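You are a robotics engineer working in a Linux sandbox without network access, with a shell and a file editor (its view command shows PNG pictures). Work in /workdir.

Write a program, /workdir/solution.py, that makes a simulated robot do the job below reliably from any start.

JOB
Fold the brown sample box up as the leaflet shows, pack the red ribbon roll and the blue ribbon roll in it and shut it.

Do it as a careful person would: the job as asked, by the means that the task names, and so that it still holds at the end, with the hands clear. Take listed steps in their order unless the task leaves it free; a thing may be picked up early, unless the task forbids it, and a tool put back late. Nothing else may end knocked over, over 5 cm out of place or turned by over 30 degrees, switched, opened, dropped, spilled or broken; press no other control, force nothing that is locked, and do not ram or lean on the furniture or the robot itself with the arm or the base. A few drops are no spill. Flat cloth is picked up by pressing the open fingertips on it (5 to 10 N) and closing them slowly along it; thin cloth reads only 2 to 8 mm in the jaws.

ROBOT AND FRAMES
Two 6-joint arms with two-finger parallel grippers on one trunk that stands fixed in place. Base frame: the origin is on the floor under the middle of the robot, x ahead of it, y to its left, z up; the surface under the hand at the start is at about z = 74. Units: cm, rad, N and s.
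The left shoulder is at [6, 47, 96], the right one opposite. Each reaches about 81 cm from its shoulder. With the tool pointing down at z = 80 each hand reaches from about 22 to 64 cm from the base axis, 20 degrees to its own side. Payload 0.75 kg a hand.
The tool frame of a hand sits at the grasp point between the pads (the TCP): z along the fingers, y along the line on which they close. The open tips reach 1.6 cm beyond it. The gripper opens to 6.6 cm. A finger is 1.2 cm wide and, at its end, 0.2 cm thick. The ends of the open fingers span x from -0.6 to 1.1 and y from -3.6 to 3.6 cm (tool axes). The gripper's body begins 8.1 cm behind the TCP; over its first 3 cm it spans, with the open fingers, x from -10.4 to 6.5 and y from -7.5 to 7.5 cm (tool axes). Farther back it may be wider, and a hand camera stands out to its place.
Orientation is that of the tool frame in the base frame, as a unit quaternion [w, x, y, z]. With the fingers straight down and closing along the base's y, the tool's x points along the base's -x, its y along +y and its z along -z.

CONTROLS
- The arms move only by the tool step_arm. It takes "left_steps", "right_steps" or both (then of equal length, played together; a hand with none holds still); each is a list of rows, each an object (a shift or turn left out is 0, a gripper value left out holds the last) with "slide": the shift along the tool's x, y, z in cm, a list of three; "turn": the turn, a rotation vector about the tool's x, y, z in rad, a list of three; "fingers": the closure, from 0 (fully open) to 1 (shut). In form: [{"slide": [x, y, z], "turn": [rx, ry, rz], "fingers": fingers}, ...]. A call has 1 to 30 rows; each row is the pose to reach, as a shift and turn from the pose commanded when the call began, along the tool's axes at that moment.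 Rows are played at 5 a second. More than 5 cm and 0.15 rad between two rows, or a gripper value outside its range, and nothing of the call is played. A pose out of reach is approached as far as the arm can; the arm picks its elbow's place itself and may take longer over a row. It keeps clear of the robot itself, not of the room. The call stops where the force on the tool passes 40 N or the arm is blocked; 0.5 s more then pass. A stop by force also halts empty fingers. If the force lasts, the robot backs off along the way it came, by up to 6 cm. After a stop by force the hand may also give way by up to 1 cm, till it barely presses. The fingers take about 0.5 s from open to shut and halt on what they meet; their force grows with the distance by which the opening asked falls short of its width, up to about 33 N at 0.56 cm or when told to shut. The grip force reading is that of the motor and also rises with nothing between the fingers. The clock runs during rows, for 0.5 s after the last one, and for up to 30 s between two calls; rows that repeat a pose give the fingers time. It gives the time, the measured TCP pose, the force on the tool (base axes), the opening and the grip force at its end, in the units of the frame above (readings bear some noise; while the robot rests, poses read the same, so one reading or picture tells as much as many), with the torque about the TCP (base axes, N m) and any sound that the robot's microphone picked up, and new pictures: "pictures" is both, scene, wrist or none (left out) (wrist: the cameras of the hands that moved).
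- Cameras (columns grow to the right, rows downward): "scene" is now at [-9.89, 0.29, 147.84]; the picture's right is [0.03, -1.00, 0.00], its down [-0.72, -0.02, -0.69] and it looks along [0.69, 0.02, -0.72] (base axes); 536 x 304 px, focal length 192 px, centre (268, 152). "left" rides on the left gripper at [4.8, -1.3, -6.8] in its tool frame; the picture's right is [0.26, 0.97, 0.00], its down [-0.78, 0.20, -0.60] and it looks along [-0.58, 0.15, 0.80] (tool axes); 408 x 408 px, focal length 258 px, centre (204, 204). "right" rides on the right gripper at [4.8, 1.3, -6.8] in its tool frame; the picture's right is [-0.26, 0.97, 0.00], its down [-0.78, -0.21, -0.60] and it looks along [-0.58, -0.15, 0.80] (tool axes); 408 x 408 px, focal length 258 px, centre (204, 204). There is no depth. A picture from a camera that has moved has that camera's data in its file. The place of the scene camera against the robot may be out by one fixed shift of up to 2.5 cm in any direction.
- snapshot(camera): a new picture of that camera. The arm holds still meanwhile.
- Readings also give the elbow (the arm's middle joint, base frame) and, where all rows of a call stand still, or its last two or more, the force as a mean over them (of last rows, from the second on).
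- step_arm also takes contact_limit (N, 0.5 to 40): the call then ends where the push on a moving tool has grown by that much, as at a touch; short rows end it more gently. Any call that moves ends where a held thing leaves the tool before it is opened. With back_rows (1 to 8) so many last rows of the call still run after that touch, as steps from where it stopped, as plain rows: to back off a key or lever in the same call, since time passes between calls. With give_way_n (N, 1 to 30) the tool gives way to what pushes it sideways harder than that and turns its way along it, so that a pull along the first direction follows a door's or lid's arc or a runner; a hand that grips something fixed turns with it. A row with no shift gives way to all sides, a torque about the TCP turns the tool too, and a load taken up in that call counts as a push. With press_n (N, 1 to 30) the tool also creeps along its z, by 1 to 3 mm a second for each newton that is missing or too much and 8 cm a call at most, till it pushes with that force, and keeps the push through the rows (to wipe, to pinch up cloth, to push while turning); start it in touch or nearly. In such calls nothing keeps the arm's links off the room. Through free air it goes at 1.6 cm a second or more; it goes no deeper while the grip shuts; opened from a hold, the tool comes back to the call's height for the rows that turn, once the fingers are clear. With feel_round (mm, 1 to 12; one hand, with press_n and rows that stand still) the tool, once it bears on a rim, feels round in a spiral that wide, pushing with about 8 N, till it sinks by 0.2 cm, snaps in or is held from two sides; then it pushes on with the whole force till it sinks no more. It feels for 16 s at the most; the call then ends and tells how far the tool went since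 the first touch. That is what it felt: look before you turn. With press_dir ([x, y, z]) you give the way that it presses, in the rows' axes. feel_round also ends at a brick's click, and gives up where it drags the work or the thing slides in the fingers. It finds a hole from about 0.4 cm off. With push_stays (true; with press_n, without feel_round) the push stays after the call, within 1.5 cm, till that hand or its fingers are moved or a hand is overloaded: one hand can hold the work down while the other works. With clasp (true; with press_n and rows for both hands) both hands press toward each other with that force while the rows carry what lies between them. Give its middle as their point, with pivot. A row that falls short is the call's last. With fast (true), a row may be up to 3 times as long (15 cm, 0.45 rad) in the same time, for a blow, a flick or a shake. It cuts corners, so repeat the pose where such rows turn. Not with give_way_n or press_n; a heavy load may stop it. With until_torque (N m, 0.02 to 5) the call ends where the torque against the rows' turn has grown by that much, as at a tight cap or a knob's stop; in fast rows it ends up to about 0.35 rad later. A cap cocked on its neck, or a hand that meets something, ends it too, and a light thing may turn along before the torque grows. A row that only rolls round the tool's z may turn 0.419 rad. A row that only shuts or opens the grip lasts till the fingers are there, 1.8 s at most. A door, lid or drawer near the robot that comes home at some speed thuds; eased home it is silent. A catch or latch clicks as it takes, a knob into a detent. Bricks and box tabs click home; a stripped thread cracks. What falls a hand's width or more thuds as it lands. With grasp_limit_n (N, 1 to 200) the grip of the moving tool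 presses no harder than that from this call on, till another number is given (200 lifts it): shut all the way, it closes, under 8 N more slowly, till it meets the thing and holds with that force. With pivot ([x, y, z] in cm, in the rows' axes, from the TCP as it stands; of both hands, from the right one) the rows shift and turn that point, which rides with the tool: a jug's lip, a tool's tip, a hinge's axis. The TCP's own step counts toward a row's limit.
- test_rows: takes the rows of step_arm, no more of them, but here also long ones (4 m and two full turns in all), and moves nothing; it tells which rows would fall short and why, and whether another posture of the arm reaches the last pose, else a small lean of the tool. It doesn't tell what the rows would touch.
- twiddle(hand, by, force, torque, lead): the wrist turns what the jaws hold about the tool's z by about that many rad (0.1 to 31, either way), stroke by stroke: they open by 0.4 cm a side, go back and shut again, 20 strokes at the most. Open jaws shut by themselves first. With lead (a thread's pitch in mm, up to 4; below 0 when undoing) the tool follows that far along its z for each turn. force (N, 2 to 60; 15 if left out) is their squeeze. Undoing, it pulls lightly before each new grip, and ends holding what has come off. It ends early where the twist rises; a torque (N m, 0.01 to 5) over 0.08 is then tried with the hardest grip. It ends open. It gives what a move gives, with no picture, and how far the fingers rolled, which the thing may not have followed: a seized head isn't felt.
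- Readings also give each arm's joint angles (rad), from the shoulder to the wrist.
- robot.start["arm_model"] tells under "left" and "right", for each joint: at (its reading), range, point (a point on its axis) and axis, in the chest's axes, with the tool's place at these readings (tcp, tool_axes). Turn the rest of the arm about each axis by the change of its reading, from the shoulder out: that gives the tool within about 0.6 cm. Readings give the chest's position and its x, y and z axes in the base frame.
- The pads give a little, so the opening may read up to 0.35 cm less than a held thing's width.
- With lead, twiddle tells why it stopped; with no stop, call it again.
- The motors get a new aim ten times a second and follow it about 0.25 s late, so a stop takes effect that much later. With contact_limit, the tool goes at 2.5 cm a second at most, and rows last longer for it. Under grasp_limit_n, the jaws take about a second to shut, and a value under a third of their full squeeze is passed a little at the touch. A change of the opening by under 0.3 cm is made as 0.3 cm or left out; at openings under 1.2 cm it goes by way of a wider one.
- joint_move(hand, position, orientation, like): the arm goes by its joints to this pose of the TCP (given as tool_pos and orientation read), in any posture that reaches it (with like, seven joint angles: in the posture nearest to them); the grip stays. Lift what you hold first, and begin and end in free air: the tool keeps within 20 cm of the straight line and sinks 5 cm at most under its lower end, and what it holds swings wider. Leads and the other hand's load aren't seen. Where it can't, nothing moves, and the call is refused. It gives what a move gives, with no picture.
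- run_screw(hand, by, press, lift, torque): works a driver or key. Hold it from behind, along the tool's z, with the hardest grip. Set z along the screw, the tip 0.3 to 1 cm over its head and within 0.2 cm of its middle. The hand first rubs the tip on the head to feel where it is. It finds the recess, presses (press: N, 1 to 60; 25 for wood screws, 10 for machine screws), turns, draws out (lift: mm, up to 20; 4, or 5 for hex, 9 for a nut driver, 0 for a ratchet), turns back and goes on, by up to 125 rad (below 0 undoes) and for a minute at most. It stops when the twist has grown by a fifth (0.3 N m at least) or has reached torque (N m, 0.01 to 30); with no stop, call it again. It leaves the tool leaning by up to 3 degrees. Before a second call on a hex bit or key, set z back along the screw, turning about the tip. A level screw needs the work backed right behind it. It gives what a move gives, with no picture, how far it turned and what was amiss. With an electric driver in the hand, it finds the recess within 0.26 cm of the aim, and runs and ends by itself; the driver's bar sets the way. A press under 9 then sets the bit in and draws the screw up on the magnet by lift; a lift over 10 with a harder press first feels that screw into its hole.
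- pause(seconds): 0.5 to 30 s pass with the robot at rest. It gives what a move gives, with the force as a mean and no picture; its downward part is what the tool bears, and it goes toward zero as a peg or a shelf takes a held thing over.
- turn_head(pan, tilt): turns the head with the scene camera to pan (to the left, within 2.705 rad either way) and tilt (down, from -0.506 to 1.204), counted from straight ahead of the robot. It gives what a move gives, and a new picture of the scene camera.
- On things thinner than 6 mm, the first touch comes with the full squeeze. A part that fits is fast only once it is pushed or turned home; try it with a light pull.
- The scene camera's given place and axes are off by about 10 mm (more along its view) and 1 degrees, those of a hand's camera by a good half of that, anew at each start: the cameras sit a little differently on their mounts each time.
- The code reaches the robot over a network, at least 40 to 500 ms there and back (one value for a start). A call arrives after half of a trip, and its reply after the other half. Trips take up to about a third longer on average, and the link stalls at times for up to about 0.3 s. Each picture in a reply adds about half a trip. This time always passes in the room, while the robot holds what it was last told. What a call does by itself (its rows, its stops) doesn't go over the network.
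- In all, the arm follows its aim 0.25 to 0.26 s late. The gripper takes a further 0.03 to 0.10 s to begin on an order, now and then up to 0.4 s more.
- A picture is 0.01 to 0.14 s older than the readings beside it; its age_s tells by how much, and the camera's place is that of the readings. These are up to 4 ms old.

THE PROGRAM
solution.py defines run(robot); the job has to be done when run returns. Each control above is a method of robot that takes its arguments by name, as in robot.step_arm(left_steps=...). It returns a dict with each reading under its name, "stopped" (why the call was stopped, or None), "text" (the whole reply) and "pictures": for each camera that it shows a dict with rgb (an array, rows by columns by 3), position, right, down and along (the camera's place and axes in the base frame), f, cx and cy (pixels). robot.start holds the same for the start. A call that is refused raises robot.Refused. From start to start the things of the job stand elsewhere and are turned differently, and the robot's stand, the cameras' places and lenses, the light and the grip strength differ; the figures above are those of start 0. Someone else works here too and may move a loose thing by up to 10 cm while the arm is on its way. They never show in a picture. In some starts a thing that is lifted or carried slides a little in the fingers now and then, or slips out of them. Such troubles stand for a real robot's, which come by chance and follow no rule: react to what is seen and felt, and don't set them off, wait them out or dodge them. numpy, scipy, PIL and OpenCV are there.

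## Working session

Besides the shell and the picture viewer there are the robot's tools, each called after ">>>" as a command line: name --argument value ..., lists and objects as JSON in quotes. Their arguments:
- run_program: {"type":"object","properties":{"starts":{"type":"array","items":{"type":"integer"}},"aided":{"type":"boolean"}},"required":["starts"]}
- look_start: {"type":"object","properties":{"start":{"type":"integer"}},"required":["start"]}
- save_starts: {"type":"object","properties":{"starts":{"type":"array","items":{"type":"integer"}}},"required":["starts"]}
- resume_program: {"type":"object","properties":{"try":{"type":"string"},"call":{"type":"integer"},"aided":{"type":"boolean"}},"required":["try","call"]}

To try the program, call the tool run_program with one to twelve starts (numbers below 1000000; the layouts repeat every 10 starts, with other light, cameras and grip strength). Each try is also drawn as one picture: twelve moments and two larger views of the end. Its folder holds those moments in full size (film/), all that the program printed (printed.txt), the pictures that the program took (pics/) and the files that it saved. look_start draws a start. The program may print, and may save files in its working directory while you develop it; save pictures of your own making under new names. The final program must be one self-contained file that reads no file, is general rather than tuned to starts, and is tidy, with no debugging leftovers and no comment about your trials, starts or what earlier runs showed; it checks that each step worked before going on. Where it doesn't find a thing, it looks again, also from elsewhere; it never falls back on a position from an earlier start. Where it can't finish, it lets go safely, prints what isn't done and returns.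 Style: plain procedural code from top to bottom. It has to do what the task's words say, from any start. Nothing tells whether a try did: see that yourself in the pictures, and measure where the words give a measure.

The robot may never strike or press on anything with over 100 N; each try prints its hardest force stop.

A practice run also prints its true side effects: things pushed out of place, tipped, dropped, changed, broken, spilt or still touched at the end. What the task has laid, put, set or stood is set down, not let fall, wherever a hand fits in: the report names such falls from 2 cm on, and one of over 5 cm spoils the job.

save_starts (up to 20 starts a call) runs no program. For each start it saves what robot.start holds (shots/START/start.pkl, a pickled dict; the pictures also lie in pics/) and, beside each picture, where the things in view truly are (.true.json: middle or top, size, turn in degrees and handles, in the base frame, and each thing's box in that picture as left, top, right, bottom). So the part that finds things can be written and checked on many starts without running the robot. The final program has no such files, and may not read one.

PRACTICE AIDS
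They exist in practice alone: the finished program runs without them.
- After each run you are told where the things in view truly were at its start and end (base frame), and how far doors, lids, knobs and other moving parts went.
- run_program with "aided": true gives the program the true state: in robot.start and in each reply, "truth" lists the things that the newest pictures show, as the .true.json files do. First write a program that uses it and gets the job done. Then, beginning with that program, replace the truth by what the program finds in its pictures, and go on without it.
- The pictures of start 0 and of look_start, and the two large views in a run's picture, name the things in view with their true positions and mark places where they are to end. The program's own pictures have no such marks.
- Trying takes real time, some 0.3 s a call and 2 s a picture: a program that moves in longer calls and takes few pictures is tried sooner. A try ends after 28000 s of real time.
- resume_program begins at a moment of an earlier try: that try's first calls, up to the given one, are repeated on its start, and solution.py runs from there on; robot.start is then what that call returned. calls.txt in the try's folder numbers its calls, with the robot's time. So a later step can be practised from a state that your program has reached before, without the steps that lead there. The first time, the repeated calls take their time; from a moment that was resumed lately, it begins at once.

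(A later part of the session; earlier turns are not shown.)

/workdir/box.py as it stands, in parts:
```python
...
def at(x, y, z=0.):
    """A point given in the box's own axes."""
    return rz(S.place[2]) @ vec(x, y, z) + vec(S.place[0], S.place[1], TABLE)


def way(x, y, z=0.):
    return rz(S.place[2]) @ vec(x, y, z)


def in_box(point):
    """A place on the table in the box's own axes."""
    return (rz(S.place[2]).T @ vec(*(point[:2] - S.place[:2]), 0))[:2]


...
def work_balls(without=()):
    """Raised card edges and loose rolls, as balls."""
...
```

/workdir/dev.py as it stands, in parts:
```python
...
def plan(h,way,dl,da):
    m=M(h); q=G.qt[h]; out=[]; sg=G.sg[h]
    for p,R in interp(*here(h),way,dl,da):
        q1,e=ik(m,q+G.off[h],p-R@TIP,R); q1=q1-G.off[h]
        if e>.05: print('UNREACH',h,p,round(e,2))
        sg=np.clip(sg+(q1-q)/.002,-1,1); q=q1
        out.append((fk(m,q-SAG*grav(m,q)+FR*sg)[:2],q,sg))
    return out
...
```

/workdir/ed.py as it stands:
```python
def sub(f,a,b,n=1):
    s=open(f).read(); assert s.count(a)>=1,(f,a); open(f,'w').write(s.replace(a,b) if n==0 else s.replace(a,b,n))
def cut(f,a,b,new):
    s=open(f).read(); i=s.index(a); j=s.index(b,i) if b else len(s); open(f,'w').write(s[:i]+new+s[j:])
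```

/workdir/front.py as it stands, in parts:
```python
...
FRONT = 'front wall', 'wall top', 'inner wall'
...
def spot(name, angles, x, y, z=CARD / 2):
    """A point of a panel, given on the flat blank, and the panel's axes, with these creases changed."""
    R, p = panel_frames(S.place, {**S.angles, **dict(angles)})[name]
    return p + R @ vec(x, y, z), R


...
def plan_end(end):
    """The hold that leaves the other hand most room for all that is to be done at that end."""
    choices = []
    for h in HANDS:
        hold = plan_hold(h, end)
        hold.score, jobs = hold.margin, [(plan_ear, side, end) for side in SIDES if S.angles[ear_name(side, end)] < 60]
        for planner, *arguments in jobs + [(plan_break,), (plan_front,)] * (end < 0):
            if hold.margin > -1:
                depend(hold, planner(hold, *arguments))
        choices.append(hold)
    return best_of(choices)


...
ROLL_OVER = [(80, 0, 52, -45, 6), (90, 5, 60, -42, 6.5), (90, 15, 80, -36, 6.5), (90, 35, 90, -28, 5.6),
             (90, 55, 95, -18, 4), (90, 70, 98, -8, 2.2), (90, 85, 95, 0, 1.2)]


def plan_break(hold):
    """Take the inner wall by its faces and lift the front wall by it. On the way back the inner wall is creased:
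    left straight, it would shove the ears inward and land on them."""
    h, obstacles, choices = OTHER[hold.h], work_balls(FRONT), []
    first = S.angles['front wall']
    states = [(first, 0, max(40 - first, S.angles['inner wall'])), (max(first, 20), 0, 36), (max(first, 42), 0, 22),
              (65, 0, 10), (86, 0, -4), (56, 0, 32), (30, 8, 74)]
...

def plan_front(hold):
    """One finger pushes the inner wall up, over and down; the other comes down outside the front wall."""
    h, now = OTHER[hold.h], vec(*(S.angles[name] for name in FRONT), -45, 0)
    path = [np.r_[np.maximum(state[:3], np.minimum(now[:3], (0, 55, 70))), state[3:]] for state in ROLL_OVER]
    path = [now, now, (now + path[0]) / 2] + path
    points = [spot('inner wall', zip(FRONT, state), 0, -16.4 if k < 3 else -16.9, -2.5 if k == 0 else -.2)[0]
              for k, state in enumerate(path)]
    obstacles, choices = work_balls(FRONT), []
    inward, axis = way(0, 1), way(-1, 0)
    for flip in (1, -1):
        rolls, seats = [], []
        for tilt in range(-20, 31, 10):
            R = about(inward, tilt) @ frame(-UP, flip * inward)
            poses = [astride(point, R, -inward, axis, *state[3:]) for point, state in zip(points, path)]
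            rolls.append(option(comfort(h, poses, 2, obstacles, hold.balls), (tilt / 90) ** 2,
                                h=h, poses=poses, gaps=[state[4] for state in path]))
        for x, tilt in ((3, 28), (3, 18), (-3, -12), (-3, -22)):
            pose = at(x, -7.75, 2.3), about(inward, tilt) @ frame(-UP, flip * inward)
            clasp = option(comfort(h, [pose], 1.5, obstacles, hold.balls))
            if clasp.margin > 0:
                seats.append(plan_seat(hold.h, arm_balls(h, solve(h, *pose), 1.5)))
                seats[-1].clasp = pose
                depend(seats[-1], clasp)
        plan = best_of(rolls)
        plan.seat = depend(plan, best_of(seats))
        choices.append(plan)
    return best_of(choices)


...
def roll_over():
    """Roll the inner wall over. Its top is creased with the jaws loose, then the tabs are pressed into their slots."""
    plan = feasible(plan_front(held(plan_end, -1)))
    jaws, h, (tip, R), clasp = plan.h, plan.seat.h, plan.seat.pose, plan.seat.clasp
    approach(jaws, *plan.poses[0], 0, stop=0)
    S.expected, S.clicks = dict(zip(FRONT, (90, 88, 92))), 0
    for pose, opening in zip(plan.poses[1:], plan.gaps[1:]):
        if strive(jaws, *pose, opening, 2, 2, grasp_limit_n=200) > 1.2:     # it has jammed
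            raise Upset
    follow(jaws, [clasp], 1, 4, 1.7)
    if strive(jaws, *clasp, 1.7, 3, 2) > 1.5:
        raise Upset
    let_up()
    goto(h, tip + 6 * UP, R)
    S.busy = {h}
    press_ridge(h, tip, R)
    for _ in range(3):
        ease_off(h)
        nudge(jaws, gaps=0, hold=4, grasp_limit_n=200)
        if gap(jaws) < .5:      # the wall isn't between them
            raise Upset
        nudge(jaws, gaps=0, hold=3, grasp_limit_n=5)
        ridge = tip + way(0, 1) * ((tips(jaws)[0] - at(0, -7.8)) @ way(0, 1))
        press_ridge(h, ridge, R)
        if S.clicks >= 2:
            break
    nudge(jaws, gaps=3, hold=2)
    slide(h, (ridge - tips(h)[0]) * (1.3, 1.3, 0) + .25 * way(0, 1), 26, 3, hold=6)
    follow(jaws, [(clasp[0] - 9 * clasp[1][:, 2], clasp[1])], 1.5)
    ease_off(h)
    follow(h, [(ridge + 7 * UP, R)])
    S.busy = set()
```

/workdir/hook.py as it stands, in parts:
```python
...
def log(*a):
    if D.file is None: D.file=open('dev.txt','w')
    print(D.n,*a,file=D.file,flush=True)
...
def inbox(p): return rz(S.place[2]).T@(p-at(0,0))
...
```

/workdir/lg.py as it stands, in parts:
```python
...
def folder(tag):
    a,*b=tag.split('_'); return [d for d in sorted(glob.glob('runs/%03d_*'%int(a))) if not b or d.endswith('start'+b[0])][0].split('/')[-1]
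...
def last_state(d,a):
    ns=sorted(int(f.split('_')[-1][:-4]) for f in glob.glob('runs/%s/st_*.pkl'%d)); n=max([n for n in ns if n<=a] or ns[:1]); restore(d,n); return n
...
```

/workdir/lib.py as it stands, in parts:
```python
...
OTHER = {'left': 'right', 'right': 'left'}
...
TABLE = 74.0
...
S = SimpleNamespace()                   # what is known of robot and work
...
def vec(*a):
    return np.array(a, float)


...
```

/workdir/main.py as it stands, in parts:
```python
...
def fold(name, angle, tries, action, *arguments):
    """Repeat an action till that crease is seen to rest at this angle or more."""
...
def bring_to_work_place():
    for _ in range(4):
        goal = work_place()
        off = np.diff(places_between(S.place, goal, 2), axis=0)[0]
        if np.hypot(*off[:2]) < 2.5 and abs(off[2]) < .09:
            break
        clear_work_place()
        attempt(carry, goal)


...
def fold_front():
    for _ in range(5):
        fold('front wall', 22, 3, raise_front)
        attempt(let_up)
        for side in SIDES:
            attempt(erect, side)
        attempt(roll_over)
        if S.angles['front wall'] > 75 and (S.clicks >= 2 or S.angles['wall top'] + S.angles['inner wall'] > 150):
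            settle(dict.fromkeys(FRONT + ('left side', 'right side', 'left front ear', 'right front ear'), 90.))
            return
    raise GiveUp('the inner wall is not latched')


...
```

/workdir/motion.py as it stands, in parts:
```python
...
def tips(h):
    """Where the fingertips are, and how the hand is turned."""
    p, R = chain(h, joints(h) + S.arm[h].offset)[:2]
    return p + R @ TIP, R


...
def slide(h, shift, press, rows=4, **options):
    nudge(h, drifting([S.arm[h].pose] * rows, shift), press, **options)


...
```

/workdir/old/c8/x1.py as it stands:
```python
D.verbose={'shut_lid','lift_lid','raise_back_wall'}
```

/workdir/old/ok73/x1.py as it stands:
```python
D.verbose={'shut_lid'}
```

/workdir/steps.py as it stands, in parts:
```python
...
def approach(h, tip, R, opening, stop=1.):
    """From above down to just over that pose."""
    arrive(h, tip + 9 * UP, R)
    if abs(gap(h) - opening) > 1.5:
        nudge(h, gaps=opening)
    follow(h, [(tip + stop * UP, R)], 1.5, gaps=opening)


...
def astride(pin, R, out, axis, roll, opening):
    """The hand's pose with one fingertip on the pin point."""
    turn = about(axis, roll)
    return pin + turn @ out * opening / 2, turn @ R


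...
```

```bash
cd /workdir && grep -h HEARD runs/07[5-8]_*/dev.txt | cut -d' ' -f2- | sort | uniq -c; grep -h "STOP" runs/07[78]_*/dev.txt | cut -d' ' -f3 | sort | uniq -c; cat mk.sh ed.py x1.py; grep -B3 -A4 "STOP \['roll_over" runs/07[6-8]_*/dev.txt | cut -c1-220 | head -60
```

```text
     39 HEARD click, click
      1 HEARD thud
      2 HEARD thud, thud
      1 ['bend']
      1 ['lift_lid']
     38 ['stroke']
      1 []
#!/bin/sh
cat lib.py motion.py box.py see.py look.py steps.py front.py lid.py pack.py main.py hook.py $1 > solution.py && python -c "import ast;ast.parse(open('solution.py').read())"
def sub(f,a,b,n=1):
    s=open(f).read(); assert s.count(a)>=1,(f,a); open(f,'w').write(s.replace(a,b) if n==0 else s.replace(a,b,n))
def cut(f,a,b,new):
    s=open(f).read(); i=s.index(a); j=s.index(b,i) if b else len(s); open(f,'w').write(s[:i]+new+s[j:])
D.verbose=set()
runs/076_start32/dev.txt-588 look t986 (38.8 -0.4 181) e(-0.2 1.0 2) LS=81 LFE=84/83 cpu2
runs/076_start32/dev.txt-588 roll_over
runs/076_start32/dev.txt-599 look t1006 (39.0 0.1 181) e(-0.2 1.1 2) RBE=71/82 cpu1
runs/076_start32/dev.txt:611 STOP ['roll_over'] step_arm stopped in row 3 (left hand): the force on the tool passed its limit at 40 N (the readings are from after the 
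runs/076_start32/dev.txt-611 UPSET in roll_over ['strive:2159', 'strive:322', 'play:260']
runs/076_start32/dev.txt-611 withdraw
runs/076_start32/dev.txt-623 look t1046 (38.8 -0.3 181) e(-0.2 1.0 1) RBE=81/82 FW=51/52 WT=-5/18 IW=58/28 cpu4
runs/076_start32/dev.txt-627 look t1052 (38.9 -0.3 181) e(-0.1 1.0 1) WT=2/18 IW=52/28 cpu2
--
runs/076_start33/dev.txt-662 look t1022 (39.6 -0.3 183) e(0.1 0.1 1) LS=79 cpu2
runs/076_start33/dev.txt-662 roll_over
runs/076_start33/dev.txt-673 look t1040 (39.7 -0.1 183) e(0.0 0.1 1) LFE=86/84 RFE=89/85 LBE=79/76 cpu1
runs/076_start33/dev.txt:686 STOP ['roll_over'] step_arm stopped in row 3 (left hand): the force on the tool passed its limit at 40 N (the readings are from after the 
runs/076_start33/dev.txt-686 UPSET in roll_over ['strive:2159', 'strive:322', 'play:260']
runs/076_start33/dev.txt-686 withdraw
runs/076_start33/dev.txt-698 look t1077 (40.3 -0.2 183) e(0.0 0.1 1) RS=81/82 RFE=89/85 FW=51/52 WT=-1/18 IW=50/27 cpu4
runs/076_start33/dev.txt-702 look t1083 (40.3 -0.3 183) e(0.0 0.0 1) RFE=89/85 WT=2/18 IW=48/27 cpu2
--
runs/076_start37/dev.txt-595 look t974 (39.2 -2.6 181) e(-0.0 -0.3 -0) LS=79 cpu2
runs/076_start37/dev.txt-595 roll_over
runs/076_start37/dev.txt-606 look t993 (39.5 -2.2 181) e(-0.1 -0.4 -0) LFE=82/84 LBE=81/79 RBE=83/79 cpu1
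runs/076_start37/dev.txt:621 STOP ['roll_over'] step_arm stopped in row 1 (left hand): the force on the tool passed its limit at 40 N (the readings are from after the 
runs/076_start37/dev.txt-621 UPSET in roll_over ['strive:2159', 'strive:322', 'play:260']
runs/076_start37/dev.txt-621 withdraw
runs/076_start37/dev.txt-633 look t1035 (39.5 -2.3 181) e(-0.0 -0.3 -0) RBE=78/79 FW=49/52 WT=30/14 IW=31/45 cpu4
runs/076_start37/dev.txt-637 look t1042 (39.5 -2.3 181) e(-0.0 -0.3 -0) WT=28/14 IW=31/45 cpu1
--
runs/076_start38/dev.txt-548 look t992 (39.6 -0.5 179) e(-0.2 0.3 0) LS=81 LFE=81/85 cpu1
runs/076_start38/dev.txt-548 roll_over
runs/076_start38/dev.txt-559 look t1013 (39.8 -0.0 180) e(-0.3 0.4 1) RBE=71/80 cpu1
runs/076_start38/dev.txt:570 STOP ['roll_over'] step_arm stopped in row 3 (left hand): the force on the tool passed its limit at 40 N (the readings are from after the 
runs/076_start38/dev.txt-570 UPSET in roll_over ['strive:2159', 'strive:322', 'play:260']
runs/076_start38/dev.txt-570 withdraw
runs/076_start38/dev.txt-582 look t1054 (39.5 -0.2 179) e(-0.2 0.4 0) LFE=80/85 RBE=71/80 FW=52/52 WT=-3/12 IW=50/35 cpu4
runs/076_start38/dev.txt-586 look t1061 (39.5 -0.2 179) e(-0.2 0.4 0) RBE=78/80 WT=2/12 IW=53/35 cpu2
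```

```bash
cd /workdir && grep -B4 -A3 "HEARD thud" runs/07[5-8]_*/dev.txt | cut -c1-200; cat lid.py pack.py
```

```text
runs/075_start26/dev.txt-1204 look t1794 (43.4 5.7 172) e(-0.1 0.7 1) LBE=76/83 RBE=78/83 WT=90/78 IW=90/101 BW=24/31 LID=39/31 RW=100/95 FL=27/50 cpu5
runs/075_start26/dev.txt-1204 shut_lid
runs/075_start26/dev.txt-1249 UPSET in shut_lid ['g:2140', 'shut_lid:1817', 'press_home:1829']
runs/075_start26/dev.txt-1249 withdraw
runs/075_start26/dev.txt:1256 HEARD thud, thud
runs/075_start26/dev.txt-1261 withdraw
runs/075_start26/dev.txt-1267 withdraw
runs/075_start26/dev.txt-1273 withdraw
--
runs/075_start27/dev.txt-1228 shut_lid
runs/075_start27/dev.txt-1260 UPSET in shut_lid ['g:2140', 'shut_lid:1817', 'press_home:1829']
runs/075_start27/dev.txt-1260 withdraw
runs/075_start27/dev.txt-1272 withdraw
runs/075_start27/dev.txt:1274 HEARD thud, thud
runs/075_start27/dev.txt-1279 withdraw
runs/075_start27/dev.txt-1286 withdraw
runs/075_start27/dev.txt-1292 withdraw
--
runs/076_start36/dev.txt-639 erect -1
runs/076_start36/dev.txt-652 look t971 (41.4 -6.2 183) e(-0.1 -0.1 1) LS=81 IW=14/18 cpu2
runs/076_start36/dev.txt-652 roll_over
runs/076_start36/dev.txt-663 look t988 (41.5 -5.9 183) e(-0.1 -0.0 1) RS=83/78 RBE=74/78 cpu1
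runs/076_start36/dev.txt:739 HEARD thud
runs/076_start36/dev.txt-744 withdraw
runs/076_start36/dev.txt-750 withdraw
runs/076_start36/dev.txt-757 withdraw


# ---------------------------------------------------------------- back wall and lid

LID = 'back wall', 'lid', 'lid flap', 'left lid wing', 'right lid wing'
AJAR = 62           # the lid's crease while the flap is pushed in
TUCKED = 104        # the flap's crease while its edge passes the front wall
EASED = 25          # the flap is bent back so far, so that it springs against the inner wall and holds the lid shut
# The upper fingertip's way behind the lid (y, z) with the hand's lean; the lower one comes up against the back wall.
CLOSING = (11.2, 11.3, 68), (8.6, 10.3, 70), (7.1, 10.4, 70), (6, 10.4, 70), (4.7, 9.6, 58), (3.55, 8.45, 46)
TUCKING = (42, 25), (52, 35), (AJAR - 2, 50), (AJAR, 65), (AJAR, 80), (AJAR, 93)        # creases of lid and flap
PRESSING = (7.6, 34, 3.2), (7.4, 22, 3.4), (7.4, 22, 5.2), (6.3, 25, 5.2), (5.3, 25, 5.2)     # height, pitch, opening


def plan_tray_hold(h):
    """Shut fingers on the floor of the finished tray, leaning out over its front wall."""
    obstacles, choices = work_balls(), []
    for point in (at(0, y, CARD) for y in (1.5, 3)):
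        for lean in (15, 22, 29, 36):
            for swing_by in (-50, -25, 0, 25, 50):
                for turn in (0, 90, 180, 270):
                    R = about(UP, swing_by) @ about(way(1, 0), lean) @ frame(-UP, about(UP, turn) @ way(0, 1))
                    margin = comfort(h, [(point, R)], 0, obstacles)
                    if margin > 0:
                        balls = arm_balls(h, solve(h, point, R), 0)
                        margin = min(margin, 1, 2 * ball_gap(balls[balls[:, 3] > 1.2], obstacles))
                        ahead, above = (balls[:, :3] - at(0, 8.15)) @ way(0, -1), balls[:, 2] - TABLE - 5
                        far = np.hypot(ahead, above)
                        slope = np.degrees(np.arctan2(above, ahead) + np.arcsin(np.minimum(balls[:, 3] / far, 1)))
                        free = 164 - slope[far < 18 + balls[:, 3]].max()
                        choices.append(option(margin, h=h, pose=(point, R), balls=balls))
                        choices[-1].score += min(free, 130) / 20
    return best_of(choices)


def plan_lift(hold):
    """Take the flap by its faces and lead it up till the back wall stands, then halfway back."""
    h, obstacles, choices = OTHER[hold.h], work_balls(LID), []
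    now = [S.angles[name] for name in LID[:3]]
    states = [*np.linspace(now, (92, 0, EASED), 9), (64, 6, 40), (36, 12, 52)]
    spots = [spot('lid flap', zip(LID, state), 0, 30.3) for state in states]
    for x in (-2, 0, 2):
        for tilt in (-30, -15, 0, 15, 30):
            for flip in (1, -1):
                poses = [(point + way(x, 0), about(R[:, 2], tilt) @ frame(-R[:, 1], flip * R[:, 2])) for point, R in spots]
                margin = comfort(h, poses, 2, obstacles, hold.balls)
                choices.append(option(margin, (tilt / 60) ** 2 + abs(x) / 10, h=h, poses=poses))
    return best_of(choices)


def plan_push(h, other, now):
    """One finger lifts the lid upright, then the other stands the back wall up, and only then the lid is tipped
    forward: if it came down before, its wings would land on the back ears."""
    obstacles, choices = work_balls(LID), []
    states = [now - (4, 6)] + [state for state in np.linspace(now, (50, 30), 3)[1:] if sum(now) < 75]
    fingers = [(spot('lid', zip(LID, state), 0, 24.3 if sum(state) < 85 else 20.5, -.15)[0], 63) for state in states]
    fingers += [(at(0, y, z), lean) for y, z, lean in CLOSING if y < in_box(fingers[-1][0])[1] or y < 7]
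    gaps = [np.clip((finger[2] - TABLE - 2) / .9, 0, FULL_GAP) for finger, _ in fingers]
    for tilt in (-30, -15, 0, 15, 30):
        for flip in (1, -1):
            poses = []
            for (finger, lean), opening in zip(fingers, gaps):
                R = about(way(-1, 0), lean) @ about(way(0, 1), tilt) @ frame(-UP, way(0, flip))
                poses.append((finger + flip * R[:, 1] * opening / 2, R))
            margin = comfort(h, [(poses[0][0] + way(0, 7, 8), poses[0][1])] + poses, FULL_GAP, obstacles, other)
            choices.append(option(margin, (tilt / 60) ** 2, h=h, poses=poses, gaps=gaps))
    return best_of(choices)


def plan_backstop(h):
    """Open fingers that stand against the front wall."""
    obstacles, choices = work_balls(LID), []
    for lean in (32, 40, 48):
        for flip in (1, -1):
            R = about(way(1, 0), lean) @ frame(-UP, way(flip, 0))
            pose = at(0, -8.35, 4.3) - .49 * R[:, 0] * np.sign(R[2, 0]), R
            choices.append(option(comfort(h, [pose], 5, obstacles), abs(lean - 40) / 40 + .3 * (R[2, 0] < 0), h=h, pose=pose))
    return best_of(choices)


def tuck_pose(plan, lid, flap, shift=0.):
    """Pose and opening with one fingertip on the flap and the other on the lid."""
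    state = list(zip(LID, (88, lid, flap)))
    lower, upper = spot('lid flap', state, 0, 31.1, -.05)[0], spot('lid', state, 0, 26.1, -.05)[0]
    opening = np.linalg.norm(upper - lower)
    pitch = np.clip(np.degrees(np.arcsin((upper - lower)[2] / opening)), plan.least_pitch, 47)
    return *astride(lower + way(0, shift), plan.R, way(0, 1), way(1, 0), pitch, opening), opening


def press_pose(plan, height, pitch, opening, shift=0.):
    """Pose and opening with one fingertip on the lid and the other outside the front wall."""
    return *astride(at(0, shift - 4.7, height), plan.R, way(0, -1), way(1, 0), pitch, opening), opening


def plan_tuck(h, other):
    obstacles, choices = work_balls(LID), []
    for tilt in (-30, -15, 0, 15, 30):
        for flip in (1, -1):
            for pitch in (8, 20):
                grip = SimpleNamespace(R=about(way(0, 1), tilt) @ frame(-UP, way(0, flip)), least_pitch=pitch)
                poses = [tuck_pose(grip, *state)[:2] for state in TUCKING[::2] + ((AJAR, TUCKED), (80, TUCKED))]
                poses = [(poses[0][0] + UP, poses[0][1]), *poses[1:], press_pose(grip, *PRESSING[-1])[:2]]
                margin = comfort(h, poses, 4, obstacles, other)
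                choices.append(option(margin, (tilt / 50) ** 2 + pitch / 80, **vars(grip)))
    return best_of(choices)


def lid_state():
    return vec(S.angles['back wall'], S.angles['lid'])


def plan_shut(now, hands=HANDS):
    """One of these hands works at the front of the box, the other behind it."""
    choices = [plan_backstop(h) for h in hands]
    for h, stop in zip(hands, choices):
        if stop.margin > -1:
            stop.close = depend(stop, plan_push(OTHER[h], arm_balls(h, solve(h, *stop.pose), 5), now))
        if stop.margin > -1:
            rear = arm_balls(OTHER[h], solve(OTHER[h], *stop.close.poses[-1]), FULL_GAP)
            stop.tuck = depend(stop, plan_tuck(h, rear))
    return best_of(choices)


def plan_lid():
    """A hold for raising the back wall, at a place where the lid can later be shut too."""
    choices = []
    for h in HANDS:
        hold = plan_tray_hold(h)
        hold.score = 2 * hold.margin
        if hold.margin > 0:
            depend(hold, plan_lift(hold))
            depend(hold, plan_shut(vec(27, 17), [h]))
        choices.append(hold)
    return best_of(choices)


def lift_lid():
    plan = feasible(plan_lift(held(plan_lid)))
    h, (tip, R) = plan.h, plan.poses[0]
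    arrive(h, tip - 9 * R[:, 2], R)
    S.expected = {'back wall': 27, 'lid': 16, 'lid flap': 48}
    follow(h, [(tip - 4 * R[:, 2], R), (tip, R)], 1.5, gaps=4.5)
    nudge(h, gaps=0, hold=4, grasp_limit_n=200)
    for pose in plan.poses[1:-2]:
        strive(h, *pose, 0, 1, 1.5)
    follow(h, plan.poses[-2:], 1.5)
    nudge(h, gaps=FULL_GAP, hold=2)
    tip, R = plan.poses[-1]
    follow(h, [(tip - 7 * R[:, 2], R)], 1.5)


def push_lid(plan):
    h, (tip, R) = plan.h, plan.poses[0]
    arrive(h, tip + way(0, 7, 8), R)
    follow(h, [(tip + way(0, 4.5), R), (tip, R)], 1.5, gaps=plan.gaps[0])
    for k in range(1, len(plan.poses)):
        if strive(h, *plan.poses[k], plan.gaps[k], 2, 1.5) > 1.3:       # it has jammed
            follow(h, plan.poses[k - 1::-1], 1.5)
            raise Upset


def tuck_lid():
    """One hand closes the lid most of the way and backs the box. The other pushes the flap in with one finger
    while its second finger brings the lid down."""
    plan = arrange(plan_shut, lid_state())
    h, rear, (tip, R) = plan.h, plan.close.h, plan.pose
    arrive(h, tip + way(0, -3, 9), R)
    follow(h, [(tip + way(0, -2), R), (tip, R)], 1.5, gaps=5)
    S.busy, S.expected = {h}, {'back wall': 88, 'lid': 90, 'lid flap': 88}
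    push_lid(plan.close)
    S.busy = {rear}
    follow(h, [(tip + way(0, -3), R), (tip + way(0, -7, 4), R)], 1.5)

    def slack():
        """The rear finger tells how far the box has shifted."""
        point, turned = tips(rear)
        return (point - at(0, 8.3)) @ way(0, 1) + abs(turned[:, 1] @ way(0, 1)) * gap(rear) / 2

    def tuck(lid, flap, further=0.):
        """How far the hand ends above its aim."""
        point, turned, opening = tuck_pose(plan.tuck, lid, flap, slack() + further)
        strive(h, point, turned, opening, 3, 3)
        if gap(h) > opening + .7:       # the flap's edge has slipped in between the jaws
            raise Upset
        return (tips(h)[0] - point)[2]

    tip, R, width = tuck_pose(plan.tuck, *TUCKING[0])
    follow(h, [(tip + way(0, -11, 2), R), (tip + UP, R)], 1.5, gaps=width)
    for state in TUCKING:
        tuck(*state)
    for further in (0, .35, .7, 1.05):
        if [tuck(lid, TUCKED, further) for lid in (AJAR + 4, 73, 80)][-1] < .6:
            break
    else:
        raise Upset
    for state in PRESSING:
        tip, R, width = press_pose(plan.tuck, *state, slack())
        strive(h, tip, R, width, 2, 1.5)
    follow(h, [(tip - 4 * R[:, 2], R), (tip + way(0, -4, 10), R)], 1)
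    tip, R = tips(rear)
    follow(rear, [(tip + way(0, 2, 3), R), (tip + way(0, 6, 9), R)], 1)
    S.busy = set()


def plan_press():
    point, obstacles, choices = at(0, -4.4, 5), work_balls(LID), []
    for h in HANDS:
        for lean, R in leanings(h, point, (0, 15, 30)):
            choices.append(option(comfort(h, [(point + 9 * UP, R), (point, R)], 0, obstacles), lean / 60, h=h, pose=(point, R)))
    return best_of(choices)


def press_lid():
    """Press the lid down level with the walls, let go, and give it time to spring open if it will."""
    plan = feasible(plan_press())
    h, (tip, R) = plan.h, plan.pose
    approach(h, tip, R, 0, stop=4)
    S.expected = {'back wall': 88, 'lid': 93, 'lid flap': 86}
    for height in (2.5, 1.2, 0):
        strive(h, tip + height * UP, R, 0, 2, 2)
    if tips(h)[0][2] > tip[2] + .5:
        raise Upset
    follow(h, [(tip + 3 * UP, R), (tip + 9 * UP, R)], 1)
    call('pause', seconds=8)


# ---------------------------------------------------------------- the rolls

BERTHS = (-3.3, -1), (3.3, -1)


def packed(colour):
    return colour in S.rolls and (np.abs(in_box(S.rolls[colour])) < 6).all()


def vantage(tip, R):
    """A place over that grip from which the hand's camera shows the whole roll."""
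    return tip + 9 * UP + R[:, 0] * max(-9 * R[2, 0] - 1.3, 0)


def plan_grip(h, colour, point, lean, obstacles, picking=False):
    """The best way for the open fingers to stand round that roll there, at this lean."""
    others = np.array([(*p, TABLE + 1, 2.9) for c, p in S.rolls.items() if c != colour] + [(0, 0, 0, 0)])
    choices = []
    for heading in range(0, 360, 15):
        across = about(UP, heading) @ way(0, 1)
        R = about(across, lean) @ frame(-UP, across)
        tip = point + .49 * abs(np.sin(np.radians(lean))) * UP + .4 * R[:, 2] / -R[2, 2] * (1, 1, 0) * (abs(lean) < 40)
        margin = comfort(h, [(tip, R), (tip + 8 * UP, R)] + [(vantage(tip, R), R)] * picking, FULL_GAP, obstacles)
        if margin > 0:
            balls = arm_balls(h, solve(h, tip, R), FULL_GAP)
            margin = min(margin, ball_gap(balls, others) + .6, ball_gap(balls, obstacles[obstacles[:, 3] < 1]) + .6)
        choices.append(option(margin, abs(lean) / 40, h=h, lean=lean, pose=(tip, R)))
    return best_of(choices)


def plan_picks(colour):
    roll, obstacles = vec(*S.rolls[colour], TABLE + .55), work_balls()
    return [plan_grip(h, colour, roll, lean, obstacles, True)
            for h in HANDS for lean in (0, -12, 12, -24, 24, -35, 35, -43, 43, -50, 50)]


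def plan_move(colour, picks, targets):
    """One hand that reaches both the roll and a target at the same lean."""
    obstacles, choices = work_balls(), []
    for pick in picks:
        for target in targets if pick.margin > 0 else ():
            put = plan_grip(pick.h, colour, target + .7 * UP, pick.lean, obstacles)
            choices.append(option(min(pick.margin, put.margin), abs(pick.lean) / 40, h=pick.h, pick=pick.pose, put=put.pose))
    return best_of(choices)


def move_roll(colour, plan):
    h, (tip, R) = plan.h, plan.pick
    arrive(h, tip + 9 * UP, R)
    follow(h, [(vantage(tip, R), R)], 1.5, gaps=FULL_GAP, hold=2)
    found = find_roll(picture(h), colour)
    if not found or np.linalg.norm(found[0] - S.rolls[colour]) > 2:
        raise Upset
    tip = tip + vec(*(found[0] - S.rolls[colour]), 0)
    follow(h, [(tip + 2.5 * UP, R)], 1.5)
    strive(h, tip + 2.5 * UP, R, FULL_GAP, 2, 1)
    strive(h, tip, R, FULL_GAP, 1, 1)
    nudge(h, gaps=0, hold=4, grasp_limit_n=25)
    if gap(h) < ROLL_WIDTH - .9:
        raise Upset
    S.laden = h
    first, last = (tip + 7.5 * UP, R), (plan.put[0] + 7 * UP, plan.put[1])
    postures = np.linspace(solve(h, *first), solve(h, *last), 7)
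    path = [(point, chain(h, q)[1]) for point, q in zip(np.linspace(first[0], last[0], 7), postures)]
    for pose in path + [(plan.put[0] + 1.5 * UP, plan.put[1])]:
        follow(h, [pose], 1.5)
        if gap(h) < ROLL_WIDTH - 1.2:
            S.laden = None
            raise Upset
    strive(h, *plan.put, 0, 2, 1)
    nudge(h, gaps=FULL_GAP, hold=2)
    S.laden = None
    follow(h, [(plan.put[0] + 9 * UP, plan.put[1])], 1.5)


def distance_to_work(centre, goal):
    return min(np.linalg.norm(footprint(place)[:, :2] - centre, axis=1).min() for place in places_between(S.place, goal))


def remoteness(centre):
    return min(np.linalg.norm(centre - S.arm[h].shoulder[:2]) for h in HANDS)


def set_aside(colour, goal, within=80):
    """Move a roll to a handy spot that the box doesn't pass on its way to the goal. False if there is none."""
    picks, spots = plan_picks(colour), [vec(x, y) for x in range(26, 64, 2) for y in range(-40, 41, 2)]
    for centre in sorted(spots, key=lambda p: np.linalg.norm(p - S.rolls[colour]) + 2 * max(remoteness(p) - 58, 0)):
        if (mapped(S.footing, centre) > 5 and mapped(S.elbow_room[..., 0], centre) > 7 and remoteness(centre) < within
                and all(np.linalg.norm(centre - S.rolls[other]) > 8.5 for other in S.rolls if other != colour)
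                and distance_to_work(centre, goal) > 8.5):
            plan = plan_move(colour, picks, [vec(*centre, TABLE)])
            if plan.margin > .1:
                move_roll(colour, plan)
                return True
    return False


def plan_pack(colour):
    taken = [in_box(S.rolls[other]) for other in COLOURS if packed(other)]
    berths = [at(*berth, CARD) for berth in BERTHS if all(np.linalg.norm(berth - place) > 4 for place in taken)]
    return plan_move(colour, plan_picks(colour), berths)


def pack(colour):
    """Straight into the box if that can be done; else the roll is first fetched nearer, or the box is moved."""
    seek_roll(colour)
    plan = plan_pack(colour)
    if plan.margin > .3:
        move_roll(colour, plan)
    elif not set_aside(colour, S.place, remoteness(S.rolls[colour]) - 4):
        move_roll(colour, arrange(plan_pack, colour))
```

```bash
cd /workdir && cat > /tmp/e1.py <<'EOF'
import sys; sys.path.insert(0,'/workdir')
from ed import *
sub('front.py','''             (90, 55, 95, -18, 4), (90, 70, 98, -8, 2.2), (90, 85, 95, 0, 1.2)]
''','''             (90, 55, 95, -18, 4), (90, 70, 98, -8, 2.2), (90, 85, 95, 0, 1.2)]
# The outer fingertip's way (y, z), with lean and opening, for a wall that is curled over already.
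ROLL_AGAIN = [(-10.5, 1.6, -45, 6.5), (-9.2, 2.1, -43, 6.5), (-8.6, 2.4, -38, 5.5), (-8.5, 2, -28, 3.8),
              (-8.5, 1.8, -18, 2.8), (-8.6, 1.9, -8, 1.9), (-8.5, 2, 0, 1.2)]


def curled():
    return S.angles['wall top'] + S.angles['inner wall'] > 80
''')
cut('front.py','def plan_front(hold):','    for flip in (1, -1):\n        rolls','''def front_path():
    """A fingertip's way as the wall goes over, each place with the hand's lean and opening. The inner finger pushes the
    inner wall up, over and down. A curled one would only fold further, so then the outer finger raises the front wall."""
    if curled():
        ridge = spot('wall top', {}, 0, -13.1)[0]
        first = in_box(ridge)[1] - 4, np.clip(ridge[2] - TABLE - 1.5, .7, 1.6), -45, 6.5
        return [(at(0, y, z), lean, opening) for y, z, lean, opening in [first] + ROLL_AGAIN]
    now = vec(*(S.angles[name] for name in FRONT), -45, 0)
    path = [np.r_[np.maximum(state[:3], np.minimum(now[:3], (0, 55, 70))), state[3:]] for state in ROLL_OVER]
    return [(spot('inner wall', zip(FRONT, state), 0, -16.4 if k < 3 else -16.9, -2.5 if k == 0 else -.2)[0], *state[3:])
            for k, state in enumerate([now, now, (now + path[0]) / 2] + path)]


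def plan_front(hold):
    h, path, obstacles, choices = OTHER[hold.h], front_path(), work_balls(FRONT), []
    inward, axis = way(0, 1), way(-1, 0)
''')
sub('front.py','''            poses = [astride(point, R, -inward, axis, *state[3:]) for point, state in zip(points, path)]
''','''            poses = [astride(point, R, inward if curled() else -inward, axis, *hand) for point, *hand in path]
''')
sub('front.py','gaps=[state[4] for state in path]','gaps=[opening for _, _, opening in path]')
sub('front.py','approach(jaws, *plan.poses[0], 0, stop=0)','approach(jaws, *plan.poses[0], plan.gaps[0], stop=0)')
sub('front.py','''        if strive(jaws, *pose, opening, 2, 2, grasp_limit_n=200) > 1.2:     # it has jammed
''','''        if strive(jaws, *pose, opening, 2, 2, grasp_limit_n=200) > (1.2 if opening > 5 else 1.9):     # it has jammed
''')
sub('front.py','''    for _ in range(3):
        ease_off(h)''','''    for _ in range(4):
        ease_off(h)''')
sub('front.py','''        if S.clicks >= 2:
            break
    nudge(jaws, gaps=3, hold=2)
    slide(h, (ridge - tips(h)[0]) * (1.3, 1.3, 0) + .25 * way(0, 1), 26, 3, hold=6)
''','''        nudge(jaws, gaps=3, hold=2)
        slide(h, (ridge - tips(h)[0]) * (1.3, 1.3, 0) + .25 * way(0, 1), 26, 3, hold=6)
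        if S.clicks >= 2:
            break
''')
sub('front.py',"jobs + [(plan_break,), (plan_front,)] * (end < 0):","jobs + [(plan_break,)] * (end < 0 and not curled()) + [(plan_front,)] * (end < 0):")
sub('main.py',"""        fold('front wall', 22, 3, raise_front)
""","""        if not curled():
            fold('front wall', 22, 3, raise_front)
""")
EOF
python3 /tmp/e1.py && cat > x2.py <<'EOF'
D.verbose=set()
D.cut=None; D.first=True
_begin=begin
def begin(robot):
    _begin(robot)
    D.cut=['press','press','clasp','pose','clamp'][int(abs(robot.start['left_tool_pos'][0])*100)%5]; log('CUT',D.cut)
def trip(kind):
    if D.first and D.cut==kind and 'roll_over' in D.depth:
        D.first=False; log('TRIP',kind); raise Upset
_ease_off=ease_off
def ease_off(h):
    trip('press'); _ease_off(h)
_let_up=let_up
def let_up():
    if S.clicks==0 and S.expected.get('wall top')==88: trip('clasp')
    _let_up()
_strive2=strive
def strive(h,tip,R,opening=0.,*a,**k):
    r=_strive2(h,tip,R,opening,*a,**k)
    if opening==2.2: trip('pose')
    return r
_nudge=nudge
def nudge(h,*a,**k):
    _nudge(h,*a,**k)
    if k.get('grasp_limit_n')==5: trip('clamp')
STEPS=STEPS[:4]
EOF
./mk.sh x2.py && cat > /tmp/t6.py <<'EOF'
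import sys; sys.path.insert(0,'/workdir')
from lg import *
for run,n in (('78_50',883),('78_50',833),('78_50',942),('78_50',1071)):
    last_state(folder(run),n)
    print({k:round(S.angles[k]) for k in FRONT},curled())
    hold=plan_end(-1); print(' end',hold.h,round(hold.score,2)); p=plan_front(hold); print(' front',round(p.score,2),[inbox(t).round(1).tolist() for t,R in p.poses])
EOF
python3 /tmp/t6.py; sed -n 1,40p lg.py
```

```text
{'front wall': 51, 'wall top': 31, 'inner wall': 70} True
 end right 1
 front 1.5 [[0.0, -12.9, 3.9], [0.0, -8.2, 3.9], [0.0, -6.8, 4.3], [-0.0, -6.4, 4.1], [-0.0, -6.8, 2.9], [-0.0, -7.2, 2.2], [0.0, -7.7, 2.0], [0.0, -7.9, 2.0]]
{'front wall': 52, 'wall top': 38, 'inner wall': 74} True
 end right 1
 front 1.5 [[0.0, -12.9, 3.9], [0.0, -8.2, 3.9], [0.0, -6.8, 4.3], [0.0, -6.4, 4.1], [0.0, -6.8, 2.9], [0.0, -7.2, 2.2], [-0.0, -7.7, 2.0], [0.0, -7.9, 2.0]]
{'front wall': 44, 'wall top': 27, 'inner wall': 77} True
 end right 1
 front 1.5 [[-0.0, -13.4, 3.9], [-0.0, -8.2, 3.9], [0.0, -6.8, 4.3], [0.0, -6.4, 4.1], [0.0, -6.8, 2.9], [-0.0, -7.2, 2.2], [0.0, -7.7, 2.0], [-0.0, -7.9, 2.0]]
{'front wall': 26, 'wall top': 41, 'inner wall': 75} True
 end right 1
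 front 1.5 [[0.0, -14.3, 3.1], [-0.0, -8.2, 3.9], [0.0, -6.8, 4.3], [-0.0, -6.4, 4.1], [0.0, -6.8, 2.9], [0.0, -7.2, 2.2], [0.0, -7.7, 2.0], [0.0, -7.9, 2.0]]
import sys,glob
from off import *
def folder(tag):
    a,*b=tag.split('_'); return [d for d in sorted(glob.glob('runs/%03d_*'%int(a))) if not b or d.endswith('start'+b[0])][0].split('/')[-1]
def load(d): return pickle.load(open('runs/%s/log.pkl'%d,'rb'))
def last_state(d,a):
    ns=sorted(int(f.split('_')[-1][:-4]) for f in glob.glob('runs/%s/st_*.pkl'%d)); n=max([n for n in ns if n<=a] or ns[:1]); restore(d,n); return n
if __name__=='__main__':
    d=folder(sys.argv[1]); a,b=int(sys.argv[2]),int(sys.argv[3]); last_state(d,a)
    for i,name,k,r in load(d):
        if a<i<=b and 't' in r and name in('step_arm','joint_move'):
            h=k.get('hand') or ('left' if 'left_steps' in k else 'right')
            S.now=r; p,R=tips(h); B=rz(S.place[2]); g=gap(h)
            print(i,h[0],len(k.get(h+'_steps',[])),'p%s'%round(k.get('press_n',0)),*([inbox(p).round(1)] if g<.3 else [inbox(p+R[:,1]*g/2).round(1),inbox(p-R[:,1]*g/2).round(1)]),'z',np.degrees(np.arcsin((B.T@R[:,2])[:2])).round(0),'g%.1f'%g,'F',(B.T@vec(*r[h+'_force'])).round(0),*(['M',(B.T@vec(*r[h+'_moment']))[:2].round(2)] if len(sys.argv)>4 else []),'STOP' if r.get('stopped') else '')
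```

>>> run_program --starts '[50,51,52,53,54,55,56,57,58,59,60,61]' --aided true

```text
start 50: the program ran to its end; ended at 1489 s after 1038 calls; force stops 1, the hardest at 40 N; side effects: none; picture: runs/079_start50/film.png
truly, at the start (base frame, cm): brown sample box middle [32.7, -18.6, 74.1], turned 151.0 degrees; ribbon roll middle [52.2, 0.3, 74.9], turned -117.0 degrees; brown sample box inside top [32.6, -18.7, 74.3], turned 151.0 degrees; ribbon roll middle [56.9, -10.1, 74.9], turned -171.0 degrees; box leaflet middle [60.8, -47.5, 87.3], turned -147.0 degrees; brown sample box left back ear middle [36.4, -32.7, 74.1], turned to 0.0 degrees (shut 90.0, open 0.0); brown sample box left side middle [41.5, -23.5, 74.1], turned to -0.0 degrees (shut 90.0, open 0.0); brown sample box right front ear middle [29.0, -4.3, 74.1], turned to -0.0 degrees (shut 90.0, open 0.0); brown sample box inner wall middle [40.5, -4.4, 74.1], turned to 0.0 degrees (shut 90.0, open 0.0); brown sample box left lid wing middle [30.5, -41.4, 74.1], turned to 0.0 degrees (shut 90.0, open 0.0); brown sample box wall top middle [39.2, -6.8, 74.1], turned to -0.0 degrees (shut 90.0, open 0.0); brown sample box front wall middle [37.8, -9.3, 74.1], turned to -0.0 degrees (shut 90.0, open 0.0); brown sample box back wall middle [27.5, -27.9, 74.1], turned to -0.0 degrees (shut 90.0, open 0.0); brown sample box left front ear middle [46.7, -14.1, 74.1], turned to -0.0 degrees (shut 90.0, open 0.0); brown sample box lid middle [22.7, -36.7, 74.1], turned to 0.0 degrees (shut 90.0, open 0.0); brown sample box right side middle [23.8, -13.7, 74.1], turned to -0.0 degrees (shut 90.0, open 0.0)
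truly, at the end (base frame, cm): brown sample box middle [34.5, -7.1, 74.1], turned -152.0 degrees; ribbon roll middle [53.9, 16.6, 74.9], turned -71.0 degrees; brown sample box inside top [34.6, -7.3, 74.3], turned -152.0 degrees; ribbon roll middle [60.1, -23.3, 74.9], turned 144.0 degrees; brown sample box right lid wing middle [36.3, -30.0, 74.2], turned to 0.2 degrees (shut 90.0, open 0.0); brown sample box lid flap middle [48.7, -34.0, 74.2], turned to 0.0 degrees (shut 90.0, open 0.0); brown sample box lid middle [44.2, -25.5, 74.1], turned to -0.0 degrees (shut 90.0, open 0.0); brown sample box right back ear middle [33.8, -17.1, 76.9], turned to 75.9 degrees (shut 90.0, open 0.0); brown sample box back wall middle [39.4, -16.5, 74.1], turned to 0.0 degrees (shut 90.0, open 0.0); box leaflet middle [60.8, -47.5, 87.3], turned -147.0 degrees; brown sample box left back ear middle [43.1, -12.1, 77.0], turned to 77.8 degrees (shut 90.0, open 0.0); brown sample box right side middle [27.5, -10.8, 76.6], turned to 84.1 degrees (shut 90.0, open 0.0); brown sample box wall top middle [29.1, 3.0, 78.2], turned to 15.6 degrees (shut 90.0, open 0.0); brown sample box left lid wing middle [52.3, -21.5, 74.2], turned to 0.1 degrees (shut 90.0, open 0.0); brown sample box inner wall middle [29.9, 1.5, 80.2], turned to 71.0 degrees (shut 90.0, open 0.0); brown sample box left front ear middle [35.2, 2.6, 77.0], turned to 82.0 degrees (shut 90.0, open 0.0)
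truly, parts that move: brown sample box left back ear turns from 90 (shut) to 0 (open) degrees: 0 at the start, -17.3 to 154.6 on the way, 77.8 at the end; brown sample box left side turns from 90 (shut) to 0 (open) degrees: -0 at the start, -0 to 142.5 on the way, 81.5 at the end; brown sample box right front ear turns from 90 (shut) to 0 (open) degrees: -0 at the start, -25.7 to 164.3 on the way, 84.2 at the end; brown sample box inner wall turns from 90 (shut) to 0 (open) degrees: 0 at the start, -0.3 to 122.3 on the way, 71 at the end; brown sample box left lid wing turns from 90 (shut) to 0 (open) degrees: 0 at the start, 0 to 0.2 on the way, 0.1 at the end; brown sample box wall top turns from 90 (shut) to 0 (open) degrees: -0 at the start, -3.1 to 77.5 on the way, 15.6 at the end; brown sample box front wall turns from 90 (shut) to 0 (open) degrees: -0 at the start, -0.3 to 91.4 on the way, 50.3 at the end; brown sample box back wall turns from 90 (shut) to 0 (open) degrees: -0 at the start, -1.2 to 2.1 on the way, 0 at the end
Stopped: the inner wall is not latched - not done: fold front

start 51: the program ran to its end; ended at 1593 s after 1098 calls; force stops 3, the hardest at 45 N; side effects: none; picture: runs/079_start51/film.png
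truly, at the start (base frame, cm): brown sample box middle [45.9, 3.9, 74.1], turned -178.0 degrees; ribbon roll middle [35.3, 30.0, 74.9], turned -91.0 degrees; brown sample box inside top [45.9, 3.8, 74.3], turned -178.0 degrees; ribbon roll middle [47.2, 32.2, 74.9], turned -73.0 degrees; brown sample box right front ear middle [35.4, 14.3, 74.1], turned to -0.0 degrees (shut 90.0, open 0.0); brown sample box inner wall middle [45.3, 20.1, 74.1], turned to 0.0 degrees (shut 90.0, open 0.0); brown sample box wall top middle [45.4, 17.3, 74.1], turned to -0.0 degrees (shut 90.0, open 0.0); brown sample box front wall middle [45.5, 14.6, 74.1], turned to -0.0 degrees (shut 90.0, open 0.0); brown sample box lid flap middle [47.2, -26.4, 74.1], turned to 0.0 degrees (shut 90.0, open 0.0); brown sample box right side middle [35.8, 3.5, 74.1], turned to -0.0 degrees (shut 90.0, open 0.0); brown sample box left front ear middle [55.6, 15.1, 74.1], turned to -0.0 degrees (shut 90.0, open 0.0)
truly, at the end (base frame, cm): brown sample box middle [35.8, 27.1, 76.1], turned -129.0 degrees; brown sample box inside top [36.0, 27.0, 76.2], turned -129.0 degrees; ribbon roll middle [47.2, 32.2, 74.9], turned -73.0 degrees; brown sample box inner wall middle [28.5, 32.9, 83.4], turned to 71.1 degrees (shut 90.0, open 0.0); brown sample box wall top middle [27.2, 34.0, 81.5], turned to 14.1 degrees (shut 90.0, open 0.0); brown sample box left front ear middle [33.1, 36.0, 80.2], turned to 81.7 degrees (shut 90.0, open 0.0); brown sample box right front ear middle [26.6, 28.0, 79.9], turned to 83.7 degrees (shut 90.0, open 0.0); brown sample box front wall middle [28.4, 33.1, 79.2], turned to 45.8 degrees (shut 90.0, open 0.0); brown sample box left side middle [41.2, 33.1, 78.7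], turned to 80.9 degrees (shut 90.0, open 0.0); brown sample box right side middle [31.0, 20.7, 78.3], turned to 82.4 degrees (shut 90.0, open 0.0); brown sample box left back ear middle [46.1, 25.7, 77.8], turned to 75.5 degrees (shut 90.0, open 0.0); brown sample box right back ear middle [39.6, 16.9, 77.4], turned to 64.1 degrees (shut 90.0, open 0.0); brown sample box back wall middle [44.0, 20.5, 74.8], turned to 5.8 degrees (shut 90.0, open 0.0); brown sample box lid middle [51.9, 14.1, 74.5], turned to 0.8 degrees (shut 90.0, open 0.0); brown sample box left lid wing middle [57.8, 20.9, 74.8], turned to 1.3 degrees (shut 90.0, open 0.0); brown sample box right lid wing middle [46.4, 6.9, 74.3], turned to 1.1 degrees (shut 90.0, open 0.0)
truly, parts that move: brown sample box right front ear turns from 90 (shut) to 0 (open) degrees: -0 at the start, -24 to 167.1 on the way, 83.7 at the end; brown sample box inner wall turns from 90 (shut) to 0 (open) degrees: 0 at the start, -0.1 to 124.1 on the way, 71.1 at the end; brown sample box wall top turns from 90 (shut) to 0 (open) degrees: -0 at the start, -3.2 to 48.1 on the way, 14.1 at the end; brown sample box front wall turns from 90 (shut) to 0 (open) degrees: -0 at the start, -0.2 to 92.4 on the way, 45.8 at the end; brown sample box lid flap turns from 90 (shut) to 0 (open) degrees: 0 at the start, 0 to 1 on the way, 1 at the end; brown sample box right side turns from 90 (shut) to 0 (open) degrees: -0 at the start, -0 to 145 on the way, 82.4 at the end; brown sample box left front ear turns from 90 (shut) to 0 (open) degrees: -0 at the start, -15.8 to 162.3 on the way, 81.7 at the end; brown sample box right lid wing turns from 90 (shut) to 0 (open) degrees: 0 at the start, 0 to 8.2 on the way, 1.1 at the end
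Stopped: the inner wall is not latched - not done: fold front

start 52: the program ran to its end; ended at 1677 s after 905 calls; force stops 2, the hardest at 40 N; side effects: none; picture: runs/079_start52/film.png
truly, at the start (base frame, cm): brown sample box middle [46.4, 2.5, 74.1], turned 176.0 degrees; ribbon roll middle [32.7, 29.4, 74.9], turned -111.0 degrees; brown sample box inside top [46.4, 2.3, 74.3], turned 176.0 degrees; ribbon roll middle [57.8, 28.4, 74.9], turned -101.0 degrees; brown sample box right back ear middle [35.5, -7.3, 74.1], turned to 0.0 degrees (shut 90.0, open 0.0); brown sample box right side middle [36.3, 3.3, 74.1], turned to -0.0 degrees (shut 90.0, open 0.0); brown sample box back wall middle [45.6, -8.1, 74.1], turned to -0.0 degrees (shut 90.0, open 0.0); brown sample box right lid wing middle [35.7, -17.8, 74.1], turned to 0.0 degrees (shut 90.0, open 0.0); brown sample box inner wall middle [47.6, 18.6, 74.1], turned to 0.0 degrees (shut 90.0, open 0.0); brown sample box right front ear middle [37.2, 14.0, 74.1], turned to -0.0 degrees (shut 90.0, open 0.0); brown sample box lid middle [44.8, -18.2, 74.1], turned to 0.0 degrees (shut 90.0, open 0.0); brown sample box wall top middle [47.4, 15.9, 74.1], turned to -0.0 degrees (shut 90.0, open 0.0); brown sample box front wall middle [47.2, 13.1, 74.1], turned to -0.0 degrees (shut 90.0, open 0.0); brown sample box left back ear middle [55.7, -8.8, 74.1], turned to 0.0 degrees (shut 90.0, open 0.0); brown sample box left side middle [56.5, 1.7, 74.1], turned to -0.0 degrees (shut 90.0, open 0.0); brown sample box left lid wing middle [53.9, -19.2, 74.1], turned to 0.0 degrees (shut 90.0, open 0.0)
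truly, at the end (base frame, cm): brown sample box middle [36.8, -4.6, 75.3], turned -112.0 degrees; ribbon roll middle [28.1, -11.6, 74.9], turned -51.0 degrees; brown sample box inside top [36.9, -4.6, 75.5], turned -112.0 degrees; ribbon roll middle [57.8, 28.4, 74.9], turned -101.0 degrees; brown sample box right side middle [34.0, -11.8, 78.3], turned to 83.0 degrees (shut 90.0, open 0.0); brown sample box left front ear middle [31.3, 3.3, 78.3], turned to 83.0 degrees (shut 90.0, open 0.0); brown sample box right back ear middle [42.8, -12.5, 77.9], turned to 78.5 degrees (shut 90.0, open 0.0); brown sample box left side middle [39.9, 2.9, 77.2], turned to 82.5 degrees (shut 90.0, open 0.0); brown sample box inner wall middle [26.9, -0.1, 81.9], turned to 62.3 degrees (shut 90.0, open 0.0); brown sample box right lid wing middle [52.9, -20.8, 75.4], turned to 0.9 degrees (shut 90.0, open 0.0); brown sample box wall top middle [25.9, 0.1, 79.6], turned to 13.2 degrees (shut 90.0, open 0.0); brown sample box right front ear middle [27.6, -6.1, 78.9], turned to 83.9 degrees (shut 90.0, open 0.0); brown sample box front wall middle [27.6, -0.7, 77.5], turned to 41.5 degrees (shut 90.0, open 0.0); brown sample box back wall middle [46.6, -8.5, 74.8], turned to 2.6 degrees (shut 90.0, open 0.0); brown sample box left back ear middle [46.6, -2.7, 77.3], turned to 79.7 degrees (shut 90.0, open 0.0); brown sample box lid middle [56.0, -12.3, 74.8], turned to 0.7 degrees (shut 90.0, open 0.0)
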